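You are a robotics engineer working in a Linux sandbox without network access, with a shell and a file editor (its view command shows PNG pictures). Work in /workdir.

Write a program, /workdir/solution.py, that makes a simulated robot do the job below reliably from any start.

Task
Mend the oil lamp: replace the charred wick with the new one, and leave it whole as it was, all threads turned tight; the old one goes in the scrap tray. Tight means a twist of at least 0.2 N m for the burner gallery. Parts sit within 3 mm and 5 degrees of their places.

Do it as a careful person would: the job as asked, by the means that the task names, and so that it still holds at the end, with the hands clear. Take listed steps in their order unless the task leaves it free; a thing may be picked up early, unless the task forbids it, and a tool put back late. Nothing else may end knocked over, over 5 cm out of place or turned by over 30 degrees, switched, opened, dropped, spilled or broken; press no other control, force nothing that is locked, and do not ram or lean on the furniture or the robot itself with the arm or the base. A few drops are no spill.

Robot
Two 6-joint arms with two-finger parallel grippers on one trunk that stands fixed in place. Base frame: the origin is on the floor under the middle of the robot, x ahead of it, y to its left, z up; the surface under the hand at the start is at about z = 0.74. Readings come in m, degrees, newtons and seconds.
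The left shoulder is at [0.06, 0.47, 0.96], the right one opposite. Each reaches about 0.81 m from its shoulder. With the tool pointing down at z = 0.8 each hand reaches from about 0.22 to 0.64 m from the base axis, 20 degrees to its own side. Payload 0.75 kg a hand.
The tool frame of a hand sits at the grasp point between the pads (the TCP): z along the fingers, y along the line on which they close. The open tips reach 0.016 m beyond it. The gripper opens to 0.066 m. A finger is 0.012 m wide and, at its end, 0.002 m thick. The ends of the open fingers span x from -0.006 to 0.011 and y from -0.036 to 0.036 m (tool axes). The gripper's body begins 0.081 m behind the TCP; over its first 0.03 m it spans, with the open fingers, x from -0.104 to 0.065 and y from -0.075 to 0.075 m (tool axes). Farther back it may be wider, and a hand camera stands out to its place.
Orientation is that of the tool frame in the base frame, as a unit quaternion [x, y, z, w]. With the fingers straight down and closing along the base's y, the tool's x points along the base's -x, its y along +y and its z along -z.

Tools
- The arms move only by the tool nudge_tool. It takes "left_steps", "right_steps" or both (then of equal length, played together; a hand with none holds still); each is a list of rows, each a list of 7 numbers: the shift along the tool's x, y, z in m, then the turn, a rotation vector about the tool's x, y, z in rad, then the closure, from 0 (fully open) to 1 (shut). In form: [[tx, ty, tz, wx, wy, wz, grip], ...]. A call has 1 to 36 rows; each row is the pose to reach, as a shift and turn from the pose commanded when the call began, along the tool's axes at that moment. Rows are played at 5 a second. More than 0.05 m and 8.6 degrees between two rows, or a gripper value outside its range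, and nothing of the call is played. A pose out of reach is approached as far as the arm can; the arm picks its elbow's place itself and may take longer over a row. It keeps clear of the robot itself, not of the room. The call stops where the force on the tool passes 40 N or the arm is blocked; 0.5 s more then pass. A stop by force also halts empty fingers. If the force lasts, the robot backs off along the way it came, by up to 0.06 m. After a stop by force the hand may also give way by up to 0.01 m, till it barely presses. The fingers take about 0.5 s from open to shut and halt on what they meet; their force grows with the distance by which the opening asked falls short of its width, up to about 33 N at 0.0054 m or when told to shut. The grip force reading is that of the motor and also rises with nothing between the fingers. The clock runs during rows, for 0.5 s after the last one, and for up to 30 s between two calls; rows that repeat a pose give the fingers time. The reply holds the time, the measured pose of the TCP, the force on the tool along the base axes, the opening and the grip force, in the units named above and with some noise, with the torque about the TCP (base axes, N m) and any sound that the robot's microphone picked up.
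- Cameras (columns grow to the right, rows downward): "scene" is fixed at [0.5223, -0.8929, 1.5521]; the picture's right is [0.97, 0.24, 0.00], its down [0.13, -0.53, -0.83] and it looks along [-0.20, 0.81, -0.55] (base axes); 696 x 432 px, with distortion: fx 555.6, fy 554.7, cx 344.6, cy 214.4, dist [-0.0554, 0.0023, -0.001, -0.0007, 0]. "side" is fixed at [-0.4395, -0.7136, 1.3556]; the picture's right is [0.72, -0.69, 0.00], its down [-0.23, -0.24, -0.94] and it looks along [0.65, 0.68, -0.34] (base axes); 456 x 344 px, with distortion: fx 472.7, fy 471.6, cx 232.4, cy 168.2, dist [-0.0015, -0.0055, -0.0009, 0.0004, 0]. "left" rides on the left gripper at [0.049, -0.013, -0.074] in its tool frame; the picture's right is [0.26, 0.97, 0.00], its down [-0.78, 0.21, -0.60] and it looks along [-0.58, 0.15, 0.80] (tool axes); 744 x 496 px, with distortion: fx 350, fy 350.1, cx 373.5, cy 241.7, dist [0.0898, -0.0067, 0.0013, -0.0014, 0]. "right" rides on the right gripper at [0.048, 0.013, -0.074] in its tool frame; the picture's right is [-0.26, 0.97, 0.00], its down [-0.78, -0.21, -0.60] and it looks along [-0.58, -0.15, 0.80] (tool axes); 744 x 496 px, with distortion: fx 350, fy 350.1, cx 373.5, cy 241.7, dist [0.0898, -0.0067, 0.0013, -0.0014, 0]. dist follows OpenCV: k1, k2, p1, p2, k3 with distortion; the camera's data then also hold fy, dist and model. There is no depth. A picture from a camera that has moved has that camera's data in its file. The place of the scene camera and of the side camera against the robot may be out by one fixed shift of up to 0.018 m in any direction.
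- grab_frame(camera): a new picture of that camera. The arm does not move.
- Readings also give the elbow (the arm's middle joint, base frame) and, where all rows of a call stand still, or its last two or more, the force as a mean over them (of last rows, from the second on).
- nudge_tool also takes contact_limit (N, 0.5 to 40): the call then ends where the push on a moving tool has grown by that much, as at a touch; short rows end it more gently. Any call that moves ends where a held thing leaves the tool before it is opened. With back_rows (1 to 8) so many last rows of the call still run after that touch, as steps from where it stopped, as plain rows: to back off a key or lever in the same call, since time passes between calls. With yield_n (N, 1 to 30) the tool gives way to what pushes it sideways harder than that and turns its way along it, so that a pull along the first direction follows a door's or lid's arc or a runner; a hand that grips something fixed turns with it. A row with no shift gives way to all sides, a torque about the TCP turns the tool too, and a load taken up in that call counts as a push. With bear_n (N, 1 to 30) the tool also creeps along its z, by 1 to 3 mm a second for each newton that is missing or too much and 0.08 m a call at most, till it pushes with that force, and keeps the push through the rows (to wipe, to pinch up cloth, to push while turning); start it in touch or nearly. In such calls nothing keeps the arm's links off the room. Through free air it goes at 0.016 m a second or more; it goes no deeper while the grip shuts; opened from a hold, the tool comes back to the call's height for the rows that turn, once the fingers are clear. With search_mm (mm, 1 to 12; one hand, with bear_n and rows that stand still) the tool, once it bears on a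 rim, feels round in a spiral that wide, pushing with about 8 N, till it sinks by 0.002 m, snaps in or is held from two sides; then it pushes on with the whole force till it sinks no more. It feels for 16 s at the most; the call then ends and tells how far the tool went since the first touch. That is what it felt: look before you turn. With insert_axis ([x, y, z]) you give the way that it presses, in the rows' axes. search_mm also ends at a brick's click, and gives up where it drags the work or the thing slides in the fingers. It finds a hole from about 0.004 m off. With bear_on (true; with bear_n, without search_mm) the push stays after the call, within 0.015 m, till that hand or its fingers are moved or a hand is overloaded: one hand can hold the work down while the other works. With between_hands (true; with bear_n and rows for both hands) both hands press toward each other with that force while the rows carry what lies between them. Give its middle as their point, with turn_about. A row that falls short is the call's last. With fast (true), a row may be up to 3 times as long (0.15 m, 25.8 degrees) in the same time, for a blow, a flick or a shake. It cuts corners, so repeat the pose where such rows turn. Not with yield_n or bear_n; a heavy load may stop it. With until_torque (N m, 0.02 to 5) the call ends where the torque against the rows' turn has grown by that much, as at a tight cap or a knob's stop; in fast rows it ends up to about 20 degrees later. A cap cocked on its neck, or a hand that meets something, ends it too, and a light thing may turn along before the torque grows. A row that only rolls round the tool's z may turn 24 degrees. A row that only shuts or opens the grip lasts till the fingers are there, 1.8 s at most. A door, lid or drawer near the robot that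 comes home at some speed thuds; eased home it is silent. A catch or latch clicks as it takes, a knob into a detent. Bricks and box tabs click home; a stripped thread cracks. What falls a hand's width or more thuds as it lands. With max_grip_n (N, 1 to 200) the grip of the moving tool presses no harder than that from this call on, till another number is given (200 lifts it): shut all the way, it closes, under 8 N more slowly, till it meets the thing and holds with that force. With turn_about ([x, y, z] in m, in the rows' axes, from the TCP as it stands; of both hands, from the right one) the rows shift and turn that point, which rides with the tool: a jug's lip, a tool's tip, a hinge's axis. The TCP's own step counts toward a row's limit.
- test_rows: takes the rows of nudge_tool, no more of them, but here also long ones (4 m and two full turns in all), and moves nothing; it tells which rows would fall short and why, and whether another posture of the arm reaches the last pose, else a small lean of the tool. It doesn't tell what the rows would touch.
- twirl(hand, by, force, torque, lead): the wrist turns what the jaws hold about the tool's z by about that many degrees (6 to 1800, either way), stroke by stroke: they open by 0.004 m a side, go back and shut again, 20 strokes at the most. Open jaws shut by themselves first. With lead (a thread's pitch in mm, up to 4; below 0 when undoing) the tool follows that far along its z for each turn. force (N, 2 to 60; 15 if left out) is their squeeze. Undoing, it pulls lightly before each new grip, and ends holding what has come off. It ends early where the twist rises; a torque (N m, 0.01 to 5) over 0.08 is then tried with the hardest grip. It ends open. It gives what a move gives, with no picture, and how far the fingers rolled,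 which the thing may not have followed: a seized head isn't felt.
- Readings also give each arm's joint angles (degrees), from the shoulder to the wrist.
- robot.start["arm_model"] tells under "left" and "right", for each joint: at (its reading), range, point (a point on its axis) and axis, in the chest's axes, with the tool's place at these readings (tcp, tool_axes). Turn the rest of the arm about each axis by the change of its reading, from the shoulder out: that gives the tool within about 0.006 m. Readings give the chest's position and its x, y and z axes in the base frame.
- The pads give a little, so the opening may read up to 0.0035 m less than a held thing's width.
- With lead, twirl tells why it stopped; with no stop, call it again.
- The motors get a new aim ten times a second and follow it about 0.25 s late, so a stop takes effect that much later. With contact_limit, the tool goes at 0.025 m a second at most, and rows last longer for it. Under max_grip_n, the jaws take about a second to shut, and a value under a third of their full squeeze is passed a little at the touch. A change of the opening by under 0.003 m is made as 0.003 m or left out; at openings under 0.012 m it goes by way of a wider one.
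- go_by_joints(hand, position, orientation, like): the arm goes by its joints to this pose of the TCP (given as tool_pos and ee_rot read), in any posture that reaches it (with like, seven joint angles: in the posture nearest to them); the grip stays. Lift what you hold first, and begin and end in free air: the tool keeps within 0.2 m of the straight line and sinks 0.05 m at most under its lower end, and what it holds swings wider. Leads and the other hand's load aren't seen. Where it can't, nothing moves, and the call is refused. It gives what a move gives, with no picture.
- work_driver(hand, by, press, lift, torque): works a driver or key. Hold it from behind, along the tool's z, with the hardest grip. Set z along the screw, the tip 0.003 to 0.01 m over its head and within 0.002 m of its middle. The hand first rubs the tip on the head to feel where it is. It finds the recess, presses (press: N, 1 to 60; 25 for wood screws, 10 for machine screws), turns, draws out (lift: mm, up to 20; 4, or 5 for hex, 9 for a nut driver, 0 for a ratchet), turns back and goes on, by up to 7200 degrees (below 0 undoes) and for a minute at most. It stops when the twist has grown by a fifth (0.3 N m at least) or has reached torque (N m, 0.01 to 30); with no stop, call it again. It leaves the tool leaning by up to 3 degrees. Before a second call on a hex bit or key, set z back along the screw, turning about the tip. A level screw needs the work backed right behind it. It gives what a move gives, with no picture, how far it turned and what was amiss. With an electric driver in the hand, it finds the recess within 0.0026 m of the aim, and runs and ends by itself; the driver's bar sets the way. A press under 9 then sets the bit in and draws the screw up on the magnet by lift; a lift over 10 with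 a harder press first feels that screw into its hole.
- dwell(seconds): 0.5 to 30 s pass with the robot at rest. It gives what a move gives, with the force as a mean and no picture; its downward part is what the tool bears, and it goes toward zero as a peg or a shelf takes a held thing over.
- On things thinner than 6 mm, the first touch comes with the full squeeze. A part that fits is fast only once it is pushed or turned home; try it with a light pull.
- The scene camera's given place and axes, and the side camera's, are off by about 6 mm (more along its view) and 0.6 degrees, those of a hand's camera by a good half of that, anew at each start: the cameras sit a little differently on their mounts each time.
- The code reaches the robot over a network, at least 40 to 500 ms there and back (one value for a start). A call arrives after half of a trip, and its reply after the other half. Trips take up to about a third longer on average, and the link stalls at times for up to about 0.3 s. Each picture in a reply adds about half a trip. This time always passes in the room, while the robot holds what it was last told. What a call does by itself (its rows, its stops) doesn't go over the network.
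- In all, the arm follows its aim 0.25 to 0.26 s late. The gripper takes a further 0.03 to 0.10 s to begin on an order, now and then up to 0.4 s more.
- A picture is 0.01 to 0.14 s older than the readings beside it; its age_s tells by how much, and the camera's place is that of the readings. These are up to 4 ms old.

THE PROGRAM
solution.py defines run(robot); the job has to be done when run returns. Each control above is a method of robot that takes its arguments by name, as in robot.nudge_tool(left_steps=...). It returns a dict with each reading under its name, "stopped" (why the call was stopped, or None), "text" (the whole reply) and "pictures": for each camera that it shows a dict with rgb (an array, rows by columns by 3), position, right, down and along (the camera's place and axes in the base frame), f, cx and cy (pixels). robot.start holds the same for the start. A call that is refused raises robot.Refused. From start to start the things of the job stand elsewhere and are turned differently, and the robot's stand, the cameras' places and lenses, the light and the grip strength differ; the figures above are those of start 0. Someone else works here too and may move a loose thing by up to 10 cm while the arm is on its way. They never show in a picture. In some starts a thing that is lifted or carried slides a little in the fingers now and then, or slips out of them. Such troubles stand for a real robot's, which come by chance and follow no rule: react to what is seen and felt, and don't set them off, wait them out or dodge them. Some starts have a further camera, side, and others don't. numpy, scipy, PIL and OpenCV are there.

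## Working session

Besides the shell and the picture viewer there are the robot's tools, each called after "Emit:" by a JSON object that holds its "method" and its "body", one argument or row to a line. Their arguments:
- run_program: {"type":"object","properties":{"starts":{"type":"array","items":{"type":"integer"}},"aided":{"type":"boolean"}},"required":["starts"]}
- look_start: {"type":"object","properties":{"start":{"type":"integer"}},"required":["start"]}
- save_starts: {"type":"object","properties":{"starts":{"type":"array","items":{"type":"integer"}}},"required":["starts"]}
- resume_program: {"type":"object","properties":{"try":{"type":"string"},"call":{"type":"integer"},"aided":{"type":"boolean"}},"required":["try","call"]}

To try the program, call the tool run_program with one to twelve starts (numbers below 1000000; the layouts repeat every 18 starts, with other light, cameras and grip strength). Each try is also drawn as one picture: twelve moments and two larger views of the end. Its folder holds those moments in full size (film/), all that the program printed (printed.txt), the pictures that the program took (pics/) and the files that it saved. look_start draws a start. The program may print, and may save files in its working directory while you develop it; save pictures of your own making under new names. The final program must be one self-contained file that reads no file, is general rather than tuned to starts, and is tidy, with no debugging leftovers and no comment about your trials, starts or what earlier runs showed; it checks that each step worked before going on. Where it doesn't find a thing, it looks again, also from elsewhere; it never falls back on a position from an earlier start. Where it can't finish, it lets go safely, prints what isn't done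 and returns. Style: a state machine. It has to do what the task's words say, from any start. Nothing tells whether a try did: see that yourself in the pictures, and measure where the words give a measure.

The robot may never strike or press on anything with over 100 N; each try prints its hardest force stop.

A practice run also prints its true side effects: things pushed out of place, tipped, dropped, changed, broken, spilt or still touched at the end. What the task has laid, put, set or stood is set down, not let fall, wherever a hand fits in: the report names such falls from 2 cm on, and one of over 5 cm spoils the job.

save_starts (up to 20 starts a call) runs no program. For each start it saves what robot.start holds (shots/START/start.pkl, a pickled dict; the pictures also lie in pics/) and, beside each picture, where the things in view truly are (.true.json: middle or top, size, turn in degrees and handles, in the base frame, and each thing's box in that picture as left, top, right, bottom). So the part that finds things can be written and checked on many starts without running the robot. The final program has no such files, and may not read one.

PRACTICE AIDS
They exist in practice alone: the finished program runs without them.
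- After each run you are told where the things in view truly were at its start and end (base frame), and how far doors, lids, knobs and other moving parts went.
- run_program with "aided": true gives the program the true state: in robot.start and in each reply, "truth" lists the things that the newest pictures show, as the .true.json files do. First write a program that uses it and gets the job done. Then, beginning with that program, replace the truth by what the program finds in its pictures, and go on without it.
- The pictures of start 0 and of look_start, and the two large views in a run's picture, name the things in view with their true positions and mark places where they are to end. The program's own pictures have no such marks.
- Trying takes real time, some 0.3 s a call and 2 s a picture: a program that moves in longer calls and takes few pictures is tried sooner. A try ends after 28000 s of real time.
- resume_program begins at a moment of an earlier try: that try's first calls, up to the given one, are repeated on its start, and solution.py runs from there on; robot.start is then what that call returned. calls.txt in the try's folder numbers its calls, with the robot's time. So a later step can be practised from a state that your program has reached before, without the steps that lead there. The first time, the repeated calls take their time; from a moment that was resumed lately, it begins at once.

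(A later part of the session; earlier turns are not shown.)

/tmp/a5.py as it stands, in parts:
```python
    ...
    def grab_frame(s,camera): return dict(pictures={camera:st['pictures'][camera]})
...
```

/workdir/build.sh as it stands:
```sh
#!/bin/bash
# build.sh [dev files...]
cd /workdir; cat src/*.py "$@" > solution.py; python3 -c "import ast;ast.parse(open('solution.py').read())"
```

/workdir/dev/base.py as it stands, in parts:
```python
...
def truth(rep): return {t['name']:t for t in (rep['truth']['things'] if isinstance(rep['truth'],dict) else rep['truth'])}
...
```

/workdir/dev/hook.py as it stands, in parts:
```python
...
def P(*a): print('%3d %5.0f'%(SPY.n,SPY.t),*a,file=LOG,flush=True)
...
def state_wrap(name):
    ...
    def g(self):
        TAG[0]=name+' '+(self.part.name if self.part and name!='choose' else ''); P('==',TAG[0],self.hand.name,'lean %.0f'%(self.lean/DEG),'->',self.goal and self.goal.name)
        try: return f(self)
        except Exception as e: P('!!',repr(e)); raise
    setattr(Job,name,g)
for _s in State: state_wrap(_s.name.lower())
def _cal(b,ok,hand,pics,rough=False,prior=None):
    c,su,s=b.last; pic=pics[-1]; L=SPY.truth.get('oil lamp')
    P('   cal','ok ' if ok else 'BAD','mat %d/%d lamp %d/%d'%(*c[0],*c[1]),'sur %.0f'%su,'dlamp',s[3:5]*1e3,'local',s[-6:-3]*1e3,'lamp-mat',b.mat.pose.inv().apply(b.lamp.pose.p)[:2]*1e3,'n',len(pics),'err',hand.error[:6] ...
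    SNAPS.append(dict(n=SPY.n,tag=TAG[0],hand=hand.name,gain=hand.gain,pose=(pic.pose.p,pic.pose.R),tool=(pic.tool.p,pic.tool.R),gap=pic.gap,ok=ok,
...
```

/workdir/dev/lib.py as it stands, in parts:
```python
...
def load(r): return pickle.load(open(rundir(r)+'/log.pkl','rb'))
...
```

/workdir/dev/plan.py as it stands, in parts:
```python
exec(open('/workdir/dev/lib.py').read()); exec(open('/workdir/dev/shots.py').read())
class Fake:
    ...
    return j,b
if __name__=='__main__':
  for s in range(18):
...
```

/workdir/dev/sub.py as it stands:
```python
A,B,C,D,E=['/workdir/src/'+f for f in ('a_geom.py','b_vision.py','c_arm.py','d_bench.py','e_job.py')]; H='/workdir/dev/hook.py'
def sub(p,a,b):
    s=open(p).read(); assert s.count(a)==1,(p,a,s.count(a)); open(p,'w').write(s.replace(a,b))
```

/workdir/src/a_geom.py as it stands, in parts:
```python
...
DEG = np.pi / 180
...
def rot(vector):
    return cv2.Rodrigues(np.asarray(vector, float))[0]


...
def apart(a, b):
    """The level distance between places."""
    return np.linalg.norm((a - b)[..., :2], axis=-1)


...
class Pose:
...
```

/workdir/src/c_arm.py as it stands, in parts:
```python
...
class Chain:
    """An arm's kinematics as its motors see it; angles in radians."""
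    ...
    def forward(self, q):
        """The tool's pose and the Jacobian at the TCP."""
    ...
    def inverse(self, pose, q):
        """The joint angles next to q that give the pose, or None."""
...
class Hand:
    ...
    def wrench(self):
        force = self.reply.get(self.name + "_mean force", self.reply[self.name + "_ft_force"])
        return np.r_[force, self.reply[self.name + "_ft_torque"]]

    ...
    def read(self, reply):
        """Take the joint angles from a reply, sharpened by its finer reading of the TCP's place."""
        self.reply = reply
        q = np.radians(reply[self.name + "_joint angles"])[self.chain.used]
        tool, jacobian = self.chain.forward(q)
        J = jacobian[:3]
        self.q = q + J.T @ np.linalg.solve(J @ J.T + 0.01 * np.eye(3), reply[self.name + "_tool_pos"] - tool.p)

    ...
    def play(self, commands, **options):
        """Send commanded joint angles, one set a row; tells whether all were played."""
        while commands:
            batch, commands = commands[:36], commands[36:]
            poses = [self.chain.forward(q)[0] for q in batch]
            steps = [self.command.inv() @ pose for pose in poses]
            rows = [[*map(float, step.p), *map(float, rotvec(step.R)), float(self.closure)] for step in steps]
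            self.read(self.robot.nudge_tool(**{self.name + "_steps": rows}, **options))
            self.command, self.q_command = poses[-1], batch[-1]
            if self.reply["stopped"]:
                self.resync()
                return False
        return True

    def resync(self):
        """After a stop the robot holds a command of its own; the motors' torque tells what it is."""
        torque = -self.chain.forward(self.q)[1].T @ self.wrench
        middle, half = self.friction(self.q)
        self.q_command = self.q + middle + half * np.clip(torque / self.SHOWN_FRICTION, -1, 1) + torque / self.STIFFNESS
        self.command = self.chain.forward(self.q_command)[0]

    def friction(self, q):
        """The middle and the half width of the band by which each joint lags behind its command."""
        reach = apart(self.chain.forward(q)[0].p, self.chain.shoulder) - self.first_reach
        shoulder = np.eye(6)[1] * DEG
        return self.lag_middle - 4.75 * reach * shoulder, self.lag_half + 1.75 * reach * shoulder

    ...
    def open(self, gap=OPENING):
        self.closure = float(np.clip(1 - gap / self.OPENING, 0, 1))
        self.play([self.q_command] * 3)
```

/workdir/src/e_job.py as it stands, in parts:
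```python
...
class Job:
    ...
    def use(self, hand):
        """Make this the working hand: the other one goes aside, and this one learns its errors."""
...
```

View /workdir/pics/m.jpg

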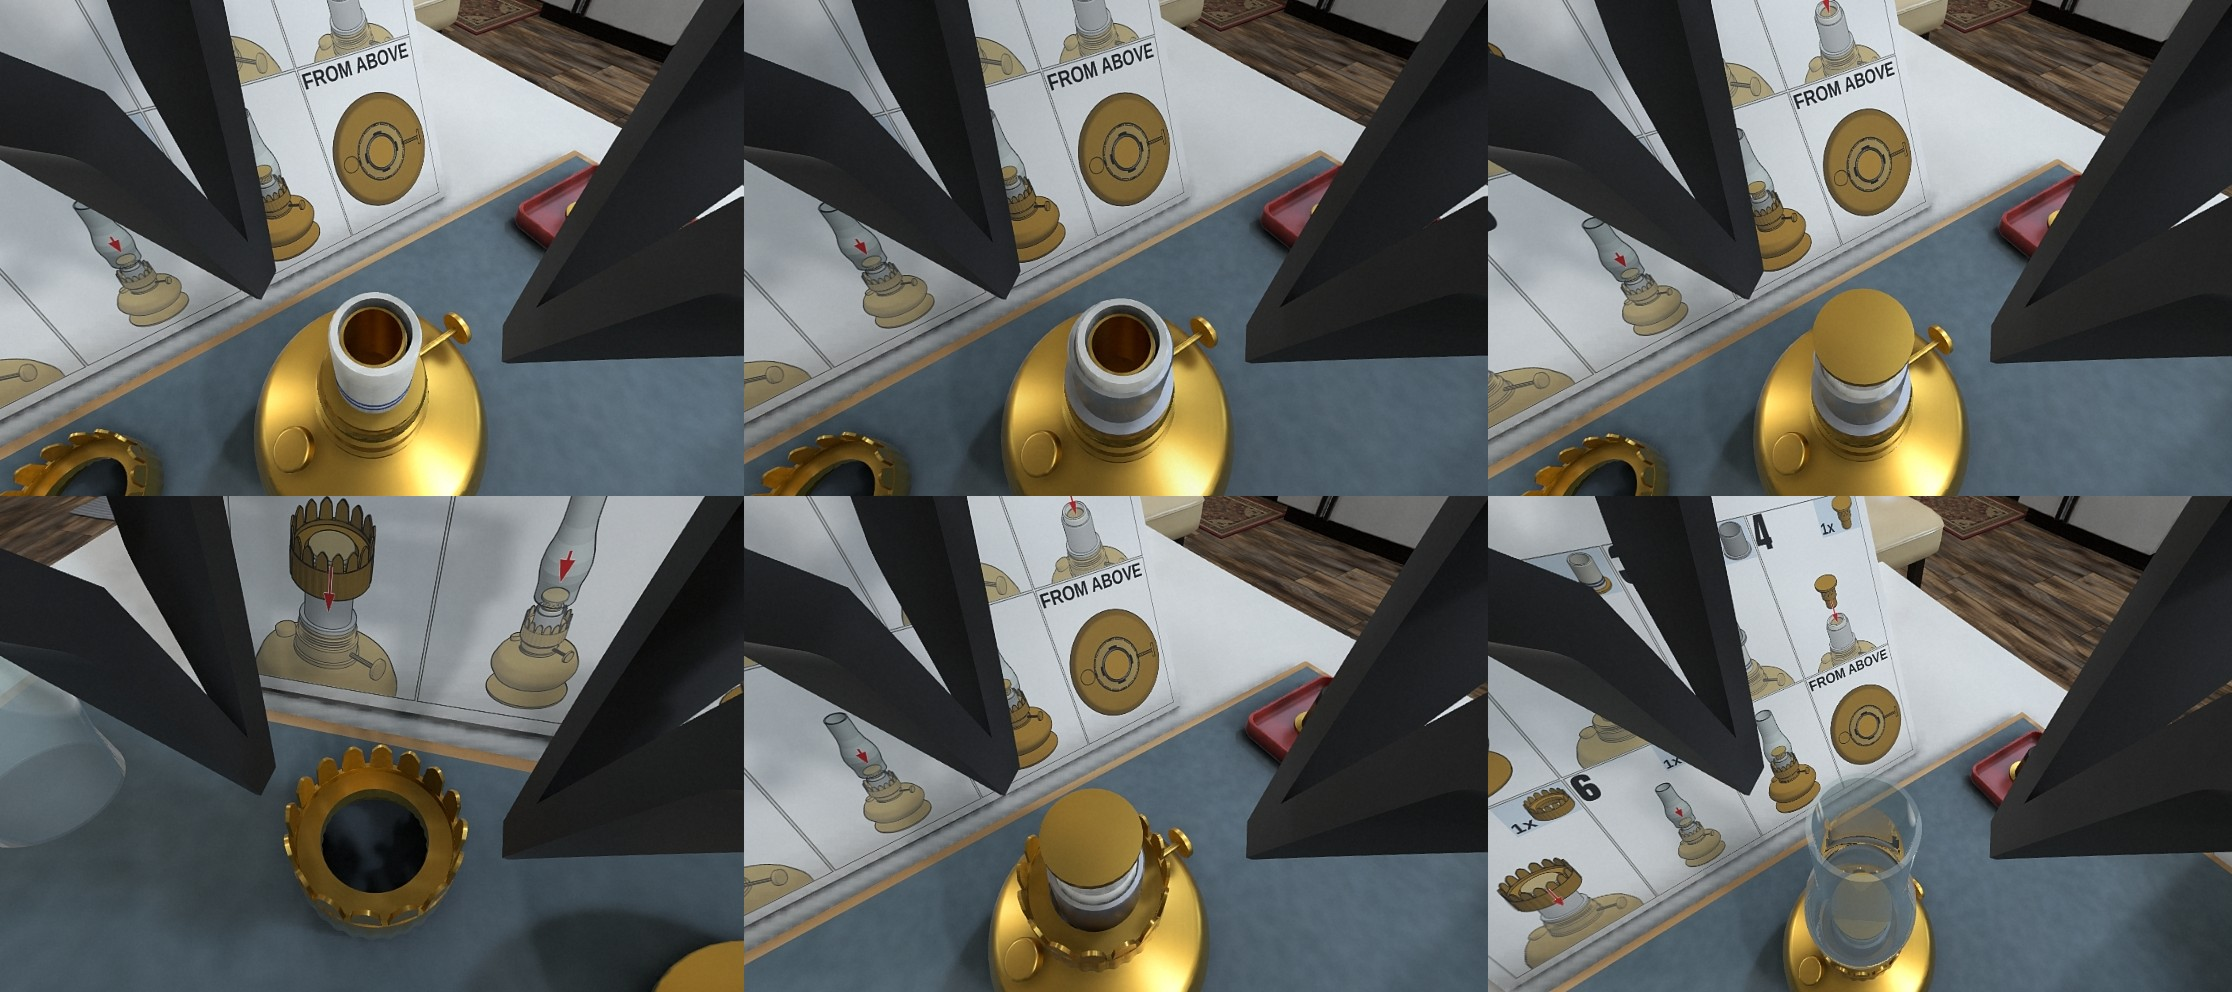

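```bash
cd /workdir && dev/lg 014 329 378 | grep "go z" | cut -c1-110
```

```text
329 613 go z 107.8 off [0.11 0.29 -0.09] 0.09 W [1.14 -0.82 8.51 0.01 0.25 0.02] gap 55.6 push
331 616 go z 107.4 off [0.16 0.13 -0.18] 0.27 W [0.11 3.04 12.64 0.11 0.20 0.03] gap 55.4 push
338 622 go z 106.6 off [0.02 -0.30 0.01] 0.10 W [0.00 4.10 2.10 0.17 0.40 -0.08] gap 55.2 
341 628 go z 107.4 off [1.27 -1.50 0.13] 0.32 W [-0.10 1.40 0.00 0.08 0.07 0.03] gap 66.0 
343 633 go z 177.0 off [0.87 -4.60 -0.06] 0.48 W [-0.24 0.36 -2.74 -0.09 -0.10 0.00] gap 66.0 
346 639 go z 167.9 off [-0.96 -5.27 -2.21] 1.26 W [0.89 -0.08 1.83 -0.01 0.08 -0.03] gap 66.0 
349 642 go z 168.5 off [-0.45 -4.84 -1.48] 1.02 W [-4.50 0.67 -0.99 -0.04 -0.10 0.01] gap 55.9 
350 644 go z 168.4 off [0.28 -2.23 -0.14] 0.45 W [4.63 -0.58 -0.04 0.00 0.09 -0.03] gap 55.9 
351 646 go z 169.7 off [-0.51 -1.14 -0.34] 0.36 W [-0.18 -0.26 -2.98 0.02 -0.11 0.01] gap 55.9 
352 647 go z 169.8 off [0.34 -2.88 0.15] 0.21 W [-2.20 0.60 -1.28 -0.03 -0.07 0.02] gap 55.9 
353 648 go z 170.1 off [0.31 -0.71 0.27] 0.28 W [-0.12 -0.23 0.08 0.05 0.04 -0.02] gap 55.9 
354 650 go z 157.8 off [0.91 0.13 0.44] 0.20 W [1.18 -0.21 2.42 -0.05 0.09 -0.01] gap 55.9 
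355 652 go z 144.8 off [1.19 -1.34 0.23] 0.30 W [0.76 0.14 2.00 0.02 0.11 -0.02] gap 55.9 
356 654 go z 131.6 off [1.84 -1.79 -0.18] 0.42 W [0.64 -0.43 1.86 0.05 0.08 0.00] gap 55.9 
357 656 go z 117.8 off [1.32 -0.61 -1.23] 0.41 W [0.75 -0.73 2.32 -0.01 0.06 -0.01] gap 55.9 
358 658 go z 117.3 off [1.03 -0.17 -0.74] 0.11 W [1.94 -0.64 -1.41 0.00 -0.12 -0.03] gap 55.9 
359 659 go z 117.6 off [0.94 -0.53 -0.45] 0.04 W [3.61 -0.40 -1.64 0.01 -0.08 -0.05] gap 55.9 
361 663 go z 131.5 off [-0.68 -0.67 -1.12] 0.09 W [-0.65 0.59 -3.85 0.01 -0.13 0.00] gap 37.8 
363 669 go z 281.4 off [-2.20 -0.72 2.02] 0.85 W [5.16 -5.37 1.20 0.07 0.06 -0.03] gap 37.8 
365 672 go z 272.0 off [0.31 1.06 0.46] 0.50 W [1.46 -1.28 1.10 0.08 0.03 -0.01] gap 37.8 
366 674 go z 263.5 off [0.28 0.96 1.84] 0.67 W [0.79 -1.06 1.53 0.08 0.08 0.02] gap 37.8 
367 676 go z 253.9 off [0.21 0.39 2.12] 0.71 W [0.75 -1.15 1.39 0.08 0.04 0.00] gap 37.8 
368 678 go z 243.7 off [0.60 -0.06 1.83] 0.81 W [-0.04 -0.40 0.86 0.06 0.03 -0.04] gap 37.8 
370 680 go z 244.1 off [0.08 -0.02 0.32] 0.64 W [-3.80 3.91 -2.39 -0.03 -0.01 -0.01] gap 37.8 
371 682 go z 244.0 off [1.26 0.27 0.20] 0.22 W [4.17 -4.70 0.59 0.12 0.00 0.01] gap 37.8 
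372 683 go z 243.3 off [0.16 -0.60 -0.47] 0.16 W [5.07 -5.36 0.58 0.07 0.05 -0.02] gap 37.8 
373 685 go z 243.5 off [0.20 0.69 -0.24] 0.40 W [4.38 -4.35 -0.39 -0.09 -0.03 -0.01] gap 37.8 
374 686 go z 244.9 off [-0.93 -0.06 1.34] 0.30 W [-3.96 4.29 -2.55 0.00 -0.04 0.00] gap 37.8 
375 688 go z 244.7 off [-0.16 0.52 0.93] 0.21 W [-0.89 1.43 -0.32 0.02 0.09 0.00] gap 37.8 
376 690 go z 242.4 off [0.89 0.31 1.00] 0.25 W [0.94 -0.73 1.39 0.07 0.09 0.01] gap 37.8 
377 691 go z 239.5 off [1.28 0.45 1.41] 0.22 W [0.83 -0.89 1.14 0.09 0.08 -0.01] gap 37.8 
378 693 go z 238.9 off [0.92 0.29 4.06] 0.15 W [2.14 -2.08 0.88 0.07 0.06 0.01] gap 37.8 
```

```bash
cd /workdir && python3 - <<'EOF'
exec(open('dev/sub.py').read())
sub(C,'''        """After a stop the robot holds a command of its own; the motors' torque tells what it is."""
        torque = -self.chain.forward(self.q)[1].T @ self.wrench
        middle, half = self.friction(self.q)
        self.q_command = self.q + middle + half * np.clip(torque / self.SHOWN_FRICTION, -1, 1) + torque / self.STIFFNESS
''','''        """After a stop the robot commands the pose that it has got to."""
        self.q_command = self.q + self.friction(self.q)[0]
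''')
sub(H,"""        except Exception as e: P('!!',repr(e)); raise
""","""        except Exception as e:
            P('!!',repr(e))
            if SPY.truth:
                SPY.grab_frame(camera='scene'); P('  WHERE',[(k,*(np.array(t['centre'])*1e3).round().astype(int).tolist(),t.get('tilt')) for k,t in SPY.truth.items() if k in SPY.fresh and 'centre' in t and k not in('leaflet','parts board')])
            raise
""")
EOF
./build.sh dev/hook.py
```

```text
(no output)
```

Emit:
{"method": "run_program", "body": {
  "starts": [1,2,3,4,5,6],
  "aided": true
}}

```text
start 1: the program ran to its end; ended at 378 s after 185 calls; force stops 0; side effects: none; picture: runs/015_start1/film.png
truly, at the start (base frame, m): new wick middle [0.387, -0.025, 0.772], turned -8.0 degrees; wick tube middle [0.36, 0.125, 0.862], turned -90.0 degrees; flame spreader middle [0.36, 0.125, 0.882], turned -90.0 degrees; lamp chimney middle [0.36, 0.125, 0.926], turned -90.0 degrees; burner gallery middle [0.36, 0.125, 0.856], turned -90.0 degrees; charred wick middle [0.36, 0.125, 0.864], turned -90.0 degrees; lamp scrap top [0.39, -0.125, 0.756], turned -90.0 degrees; oil lamp middle [0.36, 0.125, 0.816], turned -90.0 degrees; scrap tray middle [0.39, -0.125, 0.761], turned -90.0 degrees; parts board middle [0.32, 0.125, 0.746], turned -90.0 degrees; leaflet middle [0.589, 0.104, 0.873], turned -88.0 degrees
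truly, at the end (base frame, m): new wick middle [0.387, -0.025, 0.772], turned -8.0 degrees; wick tube middle [0.259, 0.258, 0.767], turned -167.0 degrees; flame spreader middle [0.334, 0.258, 0.768], turned -48.0 degrees; lamp chimney middle [0.409, 0.387, 0.822], turned -56.0 degrees; burner gallery middle [0.407, 0.257, 0.768], turned 74.0 degrees; charred wick middle [0.395, -0.123, 0.776], turned -91.0 degrees; lamp scrap top [0.39, -0.125, 0.756], turned -90.0 degrees; oil lamp middle [0.36, 0.126, 0.816], turned -89.0 degrees; parts board middle [0.32, 0.125, 0.746], turned -90.0 degrees; scrap tray middle [0.39, -0.125, 0.761], turned -90.0 degrees
grasp: the fingers met something beside the new wick
not done: the new wick is not in its place
not done: the wick tube is not in its place
not done: the flame spreader is not in its place
not done: the burner gallery is not in its place
not done: the chimney is not in its place
calls 185 time 377.8 cpu 14

start 2: the program ran to its end; ended at 140 s after 60 calls; force stops 0; side effects: none; picture: runs/015_start2/film.png
truly, at the start (base frame, m): new wick middle [0.287, -0.009, 0.772], turned -116.0 degrees; wick tube middle [0.36, 0.125, 0.862], turned -90.0 degrees; flame spreader middle [0.36, 0.125, 0.882], turned -90.0 degrees; lamp chimney middle [0.36, 0.125, 0.926], turned -90.0 degrees; burner gallery middle [0.36, 0.125, 0.856], turned -90.0 degrees; charred wick middle [0.36, 0.125, 0.864], turned -90.0 degrees; lamp scrap top [0.39, -0.125, 0.756], turned -90.0 degrees; oil lamp middle [0.36, 0.125, 0.816], turned -90.0 degrees; scrap tray middle [0.39, -0.125, 0.761], turned -90.0 degrees; parts board middle [0.32, 0.125, 0.746], turned -90.0 degrees; leaflet middle [0.595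, 0.06, 0.873], turned -89.0 degrees
truly, at the end (base frame, m): new wick middle [0.287, -0.009, 0.772], turned -116.0 degrees; wick tube middle [0.36, 0.125, 0.862], turned -90.0 degrees; flame spreader middle [0.36, 0.125, 0.882], turned -90.0 degrees; lamp chimney middle [0.36, 0.125, 0.926], turned -90.0 degrees; burner gallery middle [0.36, 0.125, 0.856], turned -90.0 degrees; charred wick middle [0.36, 0.125, 0.864], turned -90.0 degrees; lamp scrap top [0.39, -0.125, 0.756], turned -90.0 degrees; oil lamp middle [0.36, 0.125, 0.816], turned -90.0 degrees; scrap tray middle [0.39, -0.125, 0.761], turned -90.0 degrees; parts board middle [0.32, 0.125, 0.746], turned -90.0 degrees
survey: the new wick is not found
not done: the charred wick is not in its place
not done: the new wick is not in its place
calls 60 time 139.9 cpu 20

start 3: the program ran to its end; ended at 767 s after 421 calls; force stops 0; side effects: none; picture: runs/015_start3/film.png
truly, at the start (base frame, m): new wick middle [0.318, 0.002, 0.772], turned 93.0 degrees; wick tube middle [0.36, 0.125, 0.862], turned -90.0 degrees; flame spreader middle [0.36, 0.125, 0.882], turned -90.0 degrees; lamp chimney middle [0.36, 0.125, 0.926], turned -90.0 degrees; burner gallery middle [0.36, 0.125, 0.856], turned -90.0 degrees; charred wick middle [0.36, 0.125, 0.864], turned -90.0 degrees; lamp scrap top [0.355, -0.096, 0.756], turned 178.0 degrees; oil lamp middle [0.36, 0.125, 0.816], turned -90.0 degrees; scrap tray middle [0.355, -0.096, 0.761], turned 178.0 degrees; parts board middle [0.32, 0.125, 0.746], turned -90.0 degrees; leaflet middle [0.597, 0.102, 0.873], turned -88.0 degrees
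truly, at the end (base frame, m): new wick middle [0.36, 0.126, 0.864], turned 76.0 degrees; wick tube middle [0.36, 0.126, 0.862], turned -89.0 degrees; flame spreader middle [0.36, 0.125, 0.882], turned -87.0 degrees; lamp chimney middle [0.36, 0.126, 0.926], turned -89.0 degrees; burner gallery middle [0.36, 0.126, 0.856], turned 37.0 degrees; charred wick middle [0.36, -0.096, 0.776], turned -104.0 degrees; lamp scrap top [0.355, -0.096, 0.756], turned 178.0 degrees; oil lamp middle [0.36, 0.126, 0.816], turned -89.0 degrees; parts board middle [0.32, 0.125, 0.746], turned -90.0 degrees
calls 421 time 766.7 cpu 26

start 4: the program ran to its end; ended at 46 s after 18 calls; force stops 0; side effects: none; picture: runs/015_start4/film.png
truly, at the start (base frame, m): new wick middle [0.392, 0.012, 0.772], turned -46.0 degrees; wick tube middle [0.46, 0.125, 0.862], turned -90.0 degrees; flame spreader middle [0.46, 0.125, 0.882], turned -90.0 degrees; lamp chimney middle [0.46, 0.125, 0.926], turned -90.0 degrees; burner gallery middle [0.46, 0.125, 0.856], turned -90.0 degrees; charred wick middle [0.46, 0.125, 0.864], turned -90.0 degrees; lamp scrap top [0.409, -0.086, 0.756], turned -171.0 degrees; scrap tray middle [0.409, -0.086, 0.761], turned -171.0 degrees; oil lamp middle [0.46, 0.125, 0.816], turned -90.0 degrees; parts board middle [0.42, 0.125, 0.746], turned -90.0 degrees; leaflet middle [0.685, 0.136, 0.873], turned -90.0 degrees
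truly, at the end (base frame, m): new wick middle [0.392, 0.012, 0.772], turned -46.0 degrees; wick tube middle [0.46, 0.125, 0.862], turned -90.0 degrees; flame spreader middle [0.46, 0.125, 0.882], turned -90.0 degrees; lamp chimney middle [0.46, 0.125, 0.926], turned -90.0 degrees; burner gallery middle [0.46, 0.125, 0.856], turned -90.0 degrees; charred wick middle [0.46, 0.125, 0.864], turned -90.0 degrees; lamp scrap top [0.409, -0.086, 0.756], turned -171.0 degrees; oil lamp middle [0.46, 0.125, 0.816], turned -90.0 degrees
grasp: no clear way for the left hand
not done: the charred wick is not in its place
not done: the new wick is not in its place
calls 18 time 45.5 cpu 5

start 5: the program ran to its end; ended at 65 s after 26 calls; force stops 0; side effects: none; picture: runs/015_start5/film.png
truly, at the start (base frame, m): new wick middle [0.338, 0.0, 0.772], turned -61.0 degrees; wick tube middle [0.36, 0.125, 0.862], turned -90.0 degrees; flame spreader middle [0.36, 0.125, 0.882], turned -90.0 degrees; lamp chimney middle [0.36, 0.125, 0.926], turned -90.0 degrees; burner gallery middle [0.36, 0.125, 0.856], turned -90.0 degrees; charred wick middle [0.36, 0.125, 0.864], turned -90.0 degrees; lamp scrap top [0.39, -0.125, 0.756], turned -90.0 degrees; oil lamp middle [0.36, 0.125, 0.816], turned -90.0 degrees; parts board middle [0.32, 0.125, 0.746], turned -90.0 degrees; scrap tray middle [0.39, -0.125, 0.761], turned -90.0 degrees; leaflet middle [0.593, 0.027, 0.873], turned -92.0 degrees
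truly, at the end (base frame, m): new wick middle [0.338, 0.0, 0.772], turned -61.0 degrees; wick tube middle [0.36, 0.125, 0.862], turned -90.0 degrees; flame spreader middle [0.36, 0.125, 0.882], turned -90.0 degrees; lamp chimney middle [0.36, 0.125, 0.926], turned -90.0 degrees; burner gallery middle [0.36, 0.125, 0.856], turned -90.0 degrees; charred wick middle [0.36, 0.125, 0.864], turned -90.0 degrees; lamp scrap top [0.39, -0.125, 0.756], turned -90.0 degrees; oil lamp middle [0.36, 0.125, 0.816], turned -90.0 degrees; parts board middle [0.32, 0.125, 0.746], turned -90.0 degrees; scrap tray middle [0.39, -0.125, 0.761], turned -90.0 degrees
grasp: the fingers met something beside the chimney
not done: the charred wick is not in its place
not done: the new wick is not in its place
calls 26 time 64.3 cpu 6

start 6: the program ran to its end; ended at 51 s after 20 calls; force stops 0; side effects: none; picture: runs/015_start6/film.png
truly, at the start (base frame, m): new wick middle [0.333, -0.087, 0.772], turned -158.0 degrees; wick tube middle [0.41, 0.025, 0.862], turned -90.0 degrees; flame spreader middle [0.41, 0.025, 0.882], turned -90.0 degrees; lamp chimney middle [0.41, 0.025, 0.926], turned -90.0 degrees; burner gallery middle [0.41, 0.025, 0.856], turned -90.0 degrees; charred wick middle [0.41, 0.025, 0.864], turned -90.0 degrees; lamp scrap top [0.347, -0.216, 0.756], turned -18.0 degrees; oil lamp middle [0.41, 0.025, 0.816], turned -90.0 degrees; parts board middle [0.37, 0.025, 0.746], turned -90.0 degrees; scrap tray middle [0.347, -0.216, 0.761], turned -18.0 degrees; leaflet middle [0.64, 0.089, 0.873], turned -92.0 degrees
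truly, at the end (base frame, m): new wick middle [0.333, -0.087, 0.772], turned -158.0 degrees; wick tube middle [0.41, 0.025, 0.862], turned -90.0 degrees; flame spreader middle [0.41, 0.025, 0.882], turned -90.0 degrees; lamp chimney middle [0.41, 0.025, 0.926], turned -90.0 degrees; burner gallery middle [0.41, 0.025, 0.856], turned -90.0 degrees; charred wick middle [0.41, 0.025, 0.864], turned -90.0 degrees; lamp scrap top [0.347, -0.216, 0.756], turned -18.0 degrees; scrap tray middle [0.347, -0.216, 0.761], turned -18.0 degrees
grasp: no clear way for the left hand
not done: the charred wick is not in its place
not done: the new wick is not in its place
calls 20 time 51.1 cpu 6
```

```bash
cd /workdir; W=150 dev/lg 015_start1 172 186; echo; W=190 dev/lg 015_start5 0 30; echo; dev/lg 015_start4 12 30;  echo; dev/lg 015_start6 12 30
```

```text
172 351 go z 83.9 off [1.77 -0.16 5.45] 0.73 W [-0.05 -0.28 -2.52 -0.07 -0.06 0.02] gap 41.5 
174 353 cal ok mat 59/63 lamp 0/0 sur 1 dlamp [0.06 -0.04] local [-0.06 0.05 -0.11] lamp-mat [40.36 0.72] n 1 err 
174 353 fit charred wick q 0.60 d [0.19 0.24 0.22] axis [0.08 -0.08] rel lamp [36.26 -248.39 4.22] err [1.26 0.61 0.22] tilt 0
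174 353 == choose left lean 28 -> scrap tray
174 353 == grasp new wick left lean 0 -> lamp
175 357 go z 66.3 off [1.95 -0.49 -3.73] 0.18 W [0.53 -1.07 1.44 0.10 0.08 0.00] gap 66.0 
176 357 cal ok mat 59/74 lamp 0/0 sur 1 dlamp [0.09 -0.03] local [-0.05 0.05 -0.12] lamp-mat [40.37 0.72] n 1 err 
176 357 fit new wick q 0.76 d [0.30 -0.17 -0.06] axis [0.07 0.04] rel lamp [27.73 -151.24 -0.05] err [0.73 -0.24 -0.05] tilt 0
178 361 go z 61.5 off [-0.58 -0.32 -8.47] 0.72 W [0.65 -0.91 -1.85 -0.05 -0.05 0.00] gap 45.0 
179 362 go z 69.2 off [0.68 0.62 -0.72] 0.29 W [5.77 -9.09 -0.99 0.09 0.07 -0.02] gap 45.0 
180 364 go z 51.3 off [-3.37 -0.17 -6.16] 0.43 W [2.39 -3.55 1.03 0.07 0.02 -0.03] gap 45.0 
181 366 go z 49.8 off [1.80 -0.48 4.14] 0.66 W [-4.46 6.36 0.47 0.07 0.02 -0.01] gap 45.0 
181 366 lower -> True
181 366 !! Trouble('the fingers met something beside the new wick')
182 366 WHERE [('new wick', 387, -25, 772, 0), ('wick tube', 259, 258, 767, 0), ('flame spreader', 334, 258, 768, 0), ('lamp chimney', 409, 387, 822, 
182 366 == recover new wick left lean 0 -> lamp
182 366 == finish new wick left lean 0 -> lamp
184 371 go z 112.0 off [1.58 0.39 2.58] 0.50 W [3.35 -5.31 -0.10 0.15 0.02 0.03] gap 66.0 
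185 378 go z 313.0 off [-2.17 -2.65 -7.01] 0.90 W [0.86 -0.50 -1.82 -0.05 -0.12 0.01] gap 66.0 

 0 0 == survey left lean 0 -> None
 1 5 go z 312.1 off [1.34 -2.40 -7.87] 1.57 W [3.83 0.83 1.66 -0.02 -0.10 -0.02] gap 66.0 
 2 9 go z 317.0 off [0.76 -0.35 -3.01] 0.66 W [3.15 -2.69 1.53 -0.04 -0.07 0.02] gap 66.0 
 3 9 cal ok mat 170/247 lamp 242/250 sur 1 dlamp [12.02 -12.95] local [-0.00 0.00 -0.00] lamp-mat [40.13 -0.16] n 1 err 
 4 13 go z 218.4 off [0.77 2.54 -1.55] 0.27 W [0.73 0.07 2.32 0.09 0.05 -0.01] gap 66.0 
 5 13 cal ok mat 305/436 lamp 489/505 sur 1 dlamp [13.42 -14.10] local [-0.00 -0.01 -0.06] lamp-mat [40.06 -0.07] n 2 err [0.09 -0.01 -0.15 -1.27 -0.76 -1.61]
 6 18 go z 199.4 off [-0.49 -1.40 -0.58] 0.17 W [0.45 0.10 2.37 0.11 0.06 0.06] gap 66.0 
 7 18 cal ok mat 395/526 lamp 682/697 sur 2 dlamp [13.02 -14.79] local [-0.03 0.01 -0.01] lamp-mat [40.01 -0.19] n 3 err [0.05 0.21 -0.06 -1.32 -1.00 -2.17]
 8 24 go z 200.3 off [-0.54 0.09 0.26] 0.17 W [-3.69 2.70 -1.22 -0.10 -0.09 -0.04] gap 66.0 
 9 24 cal ok mat 549/758 lamp 897/925 sur 3 dlamp [12.39 -14.30] local [0.10 -0.02 0.07] lamp-mat [40.04 -0.13] n 4 err [0.05 0.14 0.01 -1.33 -0.97 -2.25]
 10 30 go z 299.4 off [0.06 0.79 -0.56] 0.21 W [0.46 0.19 -2.86 -0.09 -0.11 0.02] gap 66.0 
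 11 30 cal ok mat 758/1002 lamp 1093/1156 sur 3 dlamp [12.57 -14.18] local [-0.08 -0.04 0.07] lamp-mat [40.12 -0.12] n 5 err [0.06 0.20 -0.06 -1.33 -0.88 -2.11]
 12 30 cal ok mat 209/244 lamp 195/227 sur 1 dlamp [-0.05 0.16] local [0.04 0.08 0.09] lamp-mat [40.14 -0.13] n 1 err 
 12 30 spot scrap tray False False
 13 36 go z 229.9 off [-1.33 -0.75 9.92] 0.96 W [2.60 -4.69 1.60 0.11 0.10 0.02] gap 66.0 
 14 36 cal ok mat 139/156 lamp 97/106 sur 1 dlamp [-0.05 0.08] local [0.02 -0.04 -0.01] lamp-mat [40.14 0.01] n 1 err 
 14 36 spot scrap tray True [396.00 -122.00 752.00]
 14 36 fit new wick q 0.95 d [-1.73 -0.60 0.00] axis [-0.02 -0.01] rel lamp [-21.20 -125.65 0.00] err [0.80 -0.65 0.00] tilt 0
 14 36 fit new wick q 0.00 d [0.00 0.00 0.00] axis [0.00 0.00] rel lamp [51.54 -60.05 0.00] err [73.54 64.95 0.00] tilt 0
 14 36 fit new wick q 0.40 d [-0.36 -0.51 0.01] axis [0.01 -0.00] rel lamp [50.17 -265.56 0.01] err [72.17 -140.56 0.01] tilt 0
 14 36 fit new wick q 0.36 d [-0.32 0.55 -0.00] axis [0.01 0.01] rel lamp [19.22 66.50 -0.00] err [41.22 191.50 -0.00] tilt 0
 14 36 spot new wick True [343.27 1.40 752.00]
 14 36 == choose left lean 0 -> None
 14 36 == grasp chimney left lean 0 -> mat
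 15 41 go z 271.5 off [-0.82 -0.72 -2.51] 0.37 W [5.01 -5.66 2.10 0.07 0.05 0.03] gap 66.0 
 16 41 cal ok mat 122/141 lamp 93/173 sur 0 dlamp [-0.07 0.12] local [0.01 -0.06 0.01] lamp-mat [40.13 0.04] n 1 err 
 16 41 fit chimney q 0.67 d [-0.08 -0.05 0.43] axis [0.01 0.05] rel lamp [-0.08 -0.05 104.43] err [-0.08 -0.05 0.43] tilt 0
 18 45 go z 276.0 off [-0.77 0.09 1.61] 0.17 W [-3.70 4.21 -2.55 -0.11 -0.04 0.00] gap 55.9 
 19 47 go z 275.9 off [0.42 0.00 1.43] 0.30 W [-0.51 0.69 1.14 0.06 0.13 -0.02] gap 55.9 
 20 50 go z 264.9 off [1.03 -0.16 2.10] 0.20 W [0.65 -0.65 2.08 0.10 0.07 -0.05] gap 55.9 
 21 52 go z 251.8 off [1.54 -0.28 2.12] 0.06 W [0.56 -0.60 2.02 0.12 0.08 -0.03] gap 55.9 
 22 54 go z 240.3 off [1.56 -0.78 3.74] 0.22 W [3.56 -3.81 1.57 0.15 0.06 0.04] gap 55.9 
 22 54 lower -> True
 22 54 !! Trouble('the fingers met something beside the chimney')
 23 54 WHERE [('new wick', 338, 0, 772, 0), ('wick tube', 360, 125, 862, 0), ('flame spreader', 360, 125, 882, 0), ('lamp chimney', 360, 125, 926, 0), ('burner gallery', 360, 125, 856, 0), (
 23 54 == recover chimney left lean 0 -> mat
 23 54 == finish chimney left lean 0 -> mat
 25 59 go z 299.1 off [0.58 0.25 -0.70] 0.15 W [-4.14 4.75 -3.06 -0.09 -0.09 0.01] gap 66.0 
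 26 64 go z 316.9 off [2.06 -0.75 -3.10] 0.94 W [3.65 -1.22 1.48 -0.07 -0.13 0.00] gap 66.0 

 12 29 cal ok mat 200/225 lamp 194/230 sur 1 dlamp [-0.10 -0.06] local [0.03 0.11 0.12] lamp-mat [40.00 -0.01] n 1 err 
 12 29 spot scrap tray False False
 13 34 go z 218.7 off [-0.40 -1.04 -1.30] 0.29 W [-4.03 6.09 -1.93 -0.03 -0.01 0.02] gap 66.0 
 14 34 cal ok mat 151/151 lamp 208/243 sur 0 dlamp [-0.01 -0.02] local [0.01 -0.00 -0.01] lamp-mat [39.98 0.03] n 1 err 
 14 34 spot scrap tray True [414.00 -86.00 752.00]
 14 34 fit new wick q 0.96 d [0.21 -0.37 0.01] axis [0.01 0.01] rel lamp [-68.38 -113.22 0.01] err [-0.38 -0.22 0.01] tilt 0
 14 34 fit new wick q 0.25 d [0.15 -1.40 0.01] axis [-0.01 -0.01] rel lamp [-77.45 -89.25 0.01] err [-9.45 23.75 0.01] tilt 0
 14 34 fit new wick q 0.00 d [0.00 0.00 0.00] axis [0.00 0.00] rel lamp [56.41 -52.85 0.00] err [124.41 60.15 0.00] tilt 0
 14 34 fit new wick q 0.30 d [-0.21 -0.86 0.00] axis [-0.01 -0.01] rel lamp [-77.81 -67.71 0.00] err [-9.81 45.29 0.00] tilt 0
 14 34 spot new wick True [397.21 11.63 752.01]
 14 34 == choose left lean 0 -> None
 14 34 == grasp chimney left lean 0 -> mat
 14 34 !! Trouble('no clear way for the left hand')
 15 34 WHERE [('new wick', 392, 12, 772, 0), ('wick tube', 460, 125, 862, 0), ('flame spreader', 460, 125, 882, 0), ('lamp chimney', 460, 125, 926, 0), ('burner gallery',
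 15 34 == recover chimney left lean 0 -> mat
 15 34 == finish chimney left lean 0 -> mat
 17 40 go z 277.9 off [-0.42 -0.39 -0.92] 0.10 W [-4.25 7.10 -3.41 -0.09 -0.03 0.01] gap 66.0 
 18 46 go z 318.1 off [0.09 0.09 -1.87] 0.44 W [3.29 -0.93 1.48 0.01 -0.08 0.00] gap 66.0 

 12 30 cal ok mat 202/233 lamp 197/229 sur 0 dlamp [-0.05 0.05] local [-0.00 0.09 0.11] lamp-mat [40.07 -0.05] n 1 err 
 12 30 spot scrap tray False False
 13 36 go z 220.4 off [-0.30 -0.50 0.36] 0.33 W [-2.69 5.74 -1.10 0.05 0.05 -0.01] gap 66.0 
 14 36 cal ok mat 163/163 lamp 206/209 sur 0 dlamp [0.03 -0.02] local [0.01 -0.05 -0.05] lamp-mat [40.07 -0.02] n 1 err 
 14 36 spot scrap tray True [344.00 -212.00 752.00]
 14 36 fit new wick q 0.00 d [0.00 0.00 0.00] axis [0.00 0.00] rel lamp [44.92 -62.11 0.00] err [121.92 49.89 0.00] tilt 0
 14 36 fit new wick q 0.33 d [-0.51 -0.43 -0.00] axis [-0.00 -0.02] rel lamp [19.41 66.46 -0.00] err [96.41 178.46 -0.00] tilt 0
 14 36 fit new wick q 0.37 d [1.68 -0.37 0.00] axis [-0.02 0.00] rel lamp [-84.39 -87.48 0.00] err [-7.39 24.52 0.00] tilt 0
 14 36 fit new wick q 0.35 d [-0.89 0.20 -0.02] axis [-0.00 0.00] rel lamp [98.03 -93.90 -0.02] err [175.03 18.10 -0.02] tilt 0
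 14 36 spot new wick False False
 15 39 go z 220.1 off [1.40 -0.07 0.11] 0.26 W [-2.85 5.69 -1.68 -0.06 -0.08 0.02] gap 66.0 
 16 39 cal ok mat 162/162 lamp 201/208 sur 0 dlamp [0.01 0.01] local [0.00 -0.05 -0.04] lamp-mat [40.06 0.02] n 1 err 
 16 39 fit new wick q 0.97 d [0.26 -0.30 0.01] axis [-0.01 -0.04] rel lamp [-76.83 -112.42 0.01] err [0.17 -0.42 0.01] tilt 0
 16 39 fit new wick q 0.32 d [2.43 0.23 0.01] axis [-0.00 0.00] rel lamp [-85.66 -88.89 0.01] err [-8.66 23.11 0.01] tilt 0
 16 39 fit new wick q 0.24 d [0.52 0.04 0.00] axis [-0.02 0.00] rel lamp [-104.57 -265.07 0.00] err [-27.57 -153.07 0.00] tilt 0
 16 39 fit new wick q 0.15 d [0.13 4.08 -0.08] axis [-0.01 -0.02] rel lamp [-42.95 -259.04 -0.08] err [34.05 -147.04 -0.08] tilt 0
 16 39 spot new wick True [329.26 -84.30 752.01]
 16 39 == choose left lean 0 -> None
 16 39 == grasp chimney left lean 10 -> mat
 16 39 !! Trouble('no clear way for the left hand')
 17 39 WHERE [('new wick', 333, -87, 772, 0), ('wick tube', 410, 25, 862, 0), ('flame spreader', 410, 25, 882, 0), ('lamp chimney', 410, 25, 926, 0), ('burner gallery', 4
 17 39 == recover chimney left lean 10 -> mat
 17 39 == finish chimney left lean 10 -> mat
 19 45 go z 279.6 off [-0.11 0.07 -0.61] 0.37 W [-3.57 7.22 -3.22 -0.09 -0.07 0.00] gap 66.0 
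 20 51 go z 314.3 off [0.00 -0.88 -5.65] 1.32 W [3.32 -0.83 0.91 -0.03 -0.08 -0.01] gap 66.0 
```

```bash
cd /workdir && W=130 dev/lg 015_start2 0 24 | grep -v "go z"
```

```text
 0 0 == survey left lean 0 -> None
 3 9 cal ok mat 151/204 lamp 239/249 sur 4 dlamp [8.47 -46.08] local [-0.00 0.00 -0.00] lamp-mat [39.93 -162.09] n 1 err 
 5 12 cal ok mat 258/309 lamp 488/500 sur 7 dlamp [5.83 -49.53] local [0.01 0.03 -0.06] lamp-mat [39.95 -203.87] n 2 err [-0.05 0.
 7 16 cal ok mat 311/399 lamp 659/674 sur 8 dlamp [4.66 -49.17] local [0.00 0.05 0.06] lamp-mat [39.98 -204.33] n 3 err [-0.06 0.1
 9 22 cal ok mat 383/507 lamp 876/910 sur 8 dlamp [4.31 -49.12] local [-0.01 0.01 0.03] lamp-mat [40.08 -204.31] n 4 err [-0.07 0.
 11 27 cal ok mat 487/684 lamp 1069/1143 sur 8 dlamp [4.28 -49.01] local [0.02 0.03 0.09] lamp-mat [39.99 -204.31] n 5 err [-0.07 
 12 27 cal ok mat 104/178 lamp 191/230 sur 0 dlamp [-0.00 0.02] local [-0.00 0.00 0.03] lamp-mat [39.99 -204.30] n 1 err 
 12 27 spot scrap tray False False
 14 30 cal ok mat 82/166 lamp 170/228 sur 0 dlamp [-0.06 -0.13] local [0.07 0.08 -0.06] lamp-mat [39.96 -204.33] n 1 err 
 14 30 spot scrap tray True [392.00 -130.00 752.00]
 14 30 fit new wick q 0.00 d [0.00 0.00 0.00] axis [0.00 0.00] rel lamp [47.78 -57.88 0.00] err [120.78 76.12 0.00] tilt 0
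 14 30 fit new wick q 0.35 d [0.17 -0.93 0.01] axis [-0.01 -0.01] rel lamp [20.94 65.19 0.01] err [93.94 199.19 0.01] tilt 0
 14 30 fit new wick q 0.15 d [2.29 -0.11 0.03] axis [-0.02 0.01] rel lamp [75.07 286.01 0.03] err [148.07 420.01 0.03] tilt 0
 14 30 fit new wick q 0.14 d [-0.19 0.58 -0.00] axis [-0.00 0.01] rel lamp [-73.41 74.69 -0.00] err [-0.41 208.69 -0.00] tilt 0
 14 30 spot new wick False False
 16 33 cal ok mat 81/166 lamp 182/227 sur 0 dlamp [0.05 0.01] local [-0.04 0.02 -0.01] lamp-mat [39.96 -204.33] n 1 err 
 16 33 fit new wick q 0.00 d [0.00 0.00 0.00] axis [0.00 0.00] rel lamp [53.73 -44.89 0.00] err [126.73 89.11 0.00] tilt 0
 16 33 fit new wick q 0.24 d [-1.46 -0.29 -0.01] axis [-0.01 -0.01] rel lamp [69.27 54.82 -0.01] err [142.27 188.82 -0.01] tilt 0
 16 33 fit new wick q 0.18 d [-1.19 -0.91 -0.01] axis [0.00 0.01] rel lamp [69.54 18.20 -0.01] err [142.54 152.20 -0.01] tilt 0
 16 33 fit new wick q 0.32 d [0.70 -1.38 0.02] axis [0.01 0.01] rel lamp [88.43 -45.27 0.02] err [161.43 88.73 0.02] tilt 0
 16 33 spot new wick False False
 18 36 cal ok mat 104/127 lamp 138/140 sur 0 dlamp [-0.01 -0.07] local [0.01 0.01 -0.02] lamp-mat [39.98 -204.31] n 1 err 
 18 36 fit new wick q 0.00 d [0.00 0.00 0.00] axis [0.00 0.00] rel lamp [49.74 -64.82 0.00] err [122.74 69.18 0.00] tilt 0
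 18 36 fit new wick q 0.00 d [0.00 0.00 0.00] axis [0.00 0.00] rel lamp [79.74 -91.82 0.00] err [152.74 42.18 0.00] tilt 0
 18 36 fit new wick q 0.25 d [-0.01 -0.40 0.01] axis [0.01 0.02] rel lamp [14.73 73.78 0.01] err [87.73 207.78 0.01] tilt 0
 18 36 fit new wick q 0.13 d [-0.78 1.36 0.01] axis [-0.00 -0.01] rel lamp [63.96 287.54 0.01] err [136.96 421.54 0.01] tilt 0
 18 36 spot new wick False False
 20 41 cal ok mat 34/109 lamp 29/29 sur 0 dlamp [-0.09 0.14] local [-0.01 -0.04 0.02] lamp-mat [39.99 -204.31] n 1 err 
 20 41 fit new wick q 0.29 d [0.73 -1.05 -0.01] axis [0.05 0.01] rel lamp [-104.44 481.00 -0.01] err [-31.44 615.00 -0.01] tilt 0
 20 41 fit new wick q 0.31 d [-1.01 1.40 0.02] axis [-0.00 -0.00] rel lamp [-108.18 468.45 0.02] err [-35.18 602.45 0.02] tilt 0
 20 41 fit new wick q 0.22 d [-0.27 -0.01 -0.01] axis [-0.02 0.00] rel lamp [-30.44 474.03 -0.01] err [42.56 608.03 -0.01] tilt 0
 20 41 fit new wick q 0.21 d [-1.45 -1.89 -0.02] axis [0.01 -0.00] rel lamp [63.39 305.15 -0.02] err [136.39 439.15 -0.02] tilt 0
 20 41 spot new wick False False
 22 44 cal BAD mat 5/121 lamp 0/0 sur 0 dlamp [-0.00 0.00] local [0.00 -0.00 0.00] lamp-mat [39.99 -204.31] n 1 err 
 22 44 cal BAD mat 5/121 lamp 0/0 sur 0 dlamp [-0.00 0.00] local [0.00 -0.00 0.00] lamp-mat [39.99 -204.31] n 1 err 
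 22 44 fit new wick q 0.14 d [0.74 1.78 0.00] axis [-0.03 0.02] rel lamp [-82.43 403.83 0.00] err [-9.43 537.83 0.00] tilt 0
 22 44 fit new wick q 0.16 d [2.49 0.36 0.01] axis [0.02 0.00] rel lamp [-110.68 402.41 0.01] err [-37.68 536.41 0.01] tilt 0
 22 44 fit new wick q 0.15 d [1.84 0.28 -0.00] axis [0.01 0.00] rel lamp [-111.33 427.32 -0.00] err [-38.33 561.32 -0.00] tilt 0
 22 44 fit new wick q 0.09 d [1.79 -0.31 0.01] axis [-0.01 -0.00] rel lamp [-46.37 401.74 0.01] err [26.63 535.74 0.01] tilt 0
 22 44 spot new wick False False
 24 50 cal ok mat 77/161 lamp 196/227 sur 0 dlamp [-0.01 0.02] local [0.03 -0.01 -0.01] lamp-mat [39.96 -204.38] n 1 err 
 24 50 fit new wick q 0.25 d [-0.29 -0.14 -0.01] axis [0.01 -0.00] rel lamp [-84.44 -107.12 -0.01] err [-11.44 26.88 -0.01] tilt 0
 24 50 fit new wick q 0.00 d [0.00 0.00 0.00] axis [0.00 0.00] rel lamp [72.84 -23.97 0.00] err [145.84 110.03 0.00] tilt 0
 24 50 fit new wick q 0.29 d [0.53 -2.15 0.02] axis [0.00 0.01] rel lamp [-85.63 -92.12 0.02] err [-12.63 41.88 0.02] tilt 0
 24 50 fit new wick q 0.19 d [-1.17 -0.40 -0.00] axis [-0.00 -0.02] rel lamp [62.67 36.63 -0.00] err [135.67 170.63 -0.00] tilt 0
 24 50 spot new wick False False
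```

```bash
cd /workdir && cat > dev/lags.py <<'EOF'
exec(open('/workdir/dev/lib.py').read())
def lags(r,name='left'):
    S,log,st=load(r); ch=Chain(st,name); cmd=ch.tool; qc=ch.rest.copy(); q=qc.copy(); out=[]
    for n,(k,kw,rep) in enumerate(log,1):
        if k!='nudge_tool' or name+'_steps' not in kw: continue
        rows=np.array(kw[name+'_steps']); Q=[qc]
        for row in rows: Q.append(ch.inverse(cmd@Pose(row[:3],rot(row[3:6])),Q[-1]))
        cmd=cmd@Pose(rows[-1,:3],rot(rows[-1,3:6])); Q=np.array(Q); qc=Q[-1]
        if rep['stopped']: break
        q0=q; q=np.radians(rep[name+'_joint angles'])[ch.used]
        tool,J=ch.forward(q); J=J[:3]; q=q+J.T@np.linalg.solve(J@J.T+0.01*np.eye(3),rep[name+'_tool_pos']-tool.p)
        out.append(dict(n=n,Q=Q,q=q,q0=q0,r=apart(tool.p,ch.shoulder),z=tool.p[2],grip=rows[-1,6],F=np.array(rep.get(name+'_mean force',rep[name+'_ft_force'])),ch=ch))
    return out
if __name__=='__main__':
    import matplotlib; matplotlib.use('Agg'); import matplotlib.pyplot as plt
    runs=sys.argv[1:]; fig,ax=plt.subplots(len(runs),3,figsize=(18,4*len(runs)),squeeze=False)
    for a,r in zip(ax,runs):
        L=lags(r)
        for j,b in zip((1,2,4),a):
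            for o in L:
                d=(o['q']-o['q0'])[j]/DEG
                if abs(d)<0.25 or abs(o['F'][2])>4.5: continue
                last=np.diff(o['Q'][:,j]); last=last[abs(last)>1e-5]
                if not len(last): continue
                b.plot(o['r'],(o['Q'][-1]-o['q'])[j]/DEG,'.' if abs(d)<3 else 'x',color='r' if last[-3:].sum()>0 else 'b')
            b.set_title('%s joint %d'%(r,j)); b.grid()
    plt.tight_layout(); plt.savefig('/workdir/pics/m.jpg',dpi=90)
EOF
python3 dev/lags.py 014 015_start1 015_start3
```

```text
Traceback (most recent call last):
  File "/workdir/dev/lags.py", line 15, in <module>
    import matplotlib; matplotlib.use('Agg'); import matplotlib.pyplot as plt
    ^^^^^^^^^^^^^^^^^
ModuleNotFoundError: No module named 'matplotlib'
```

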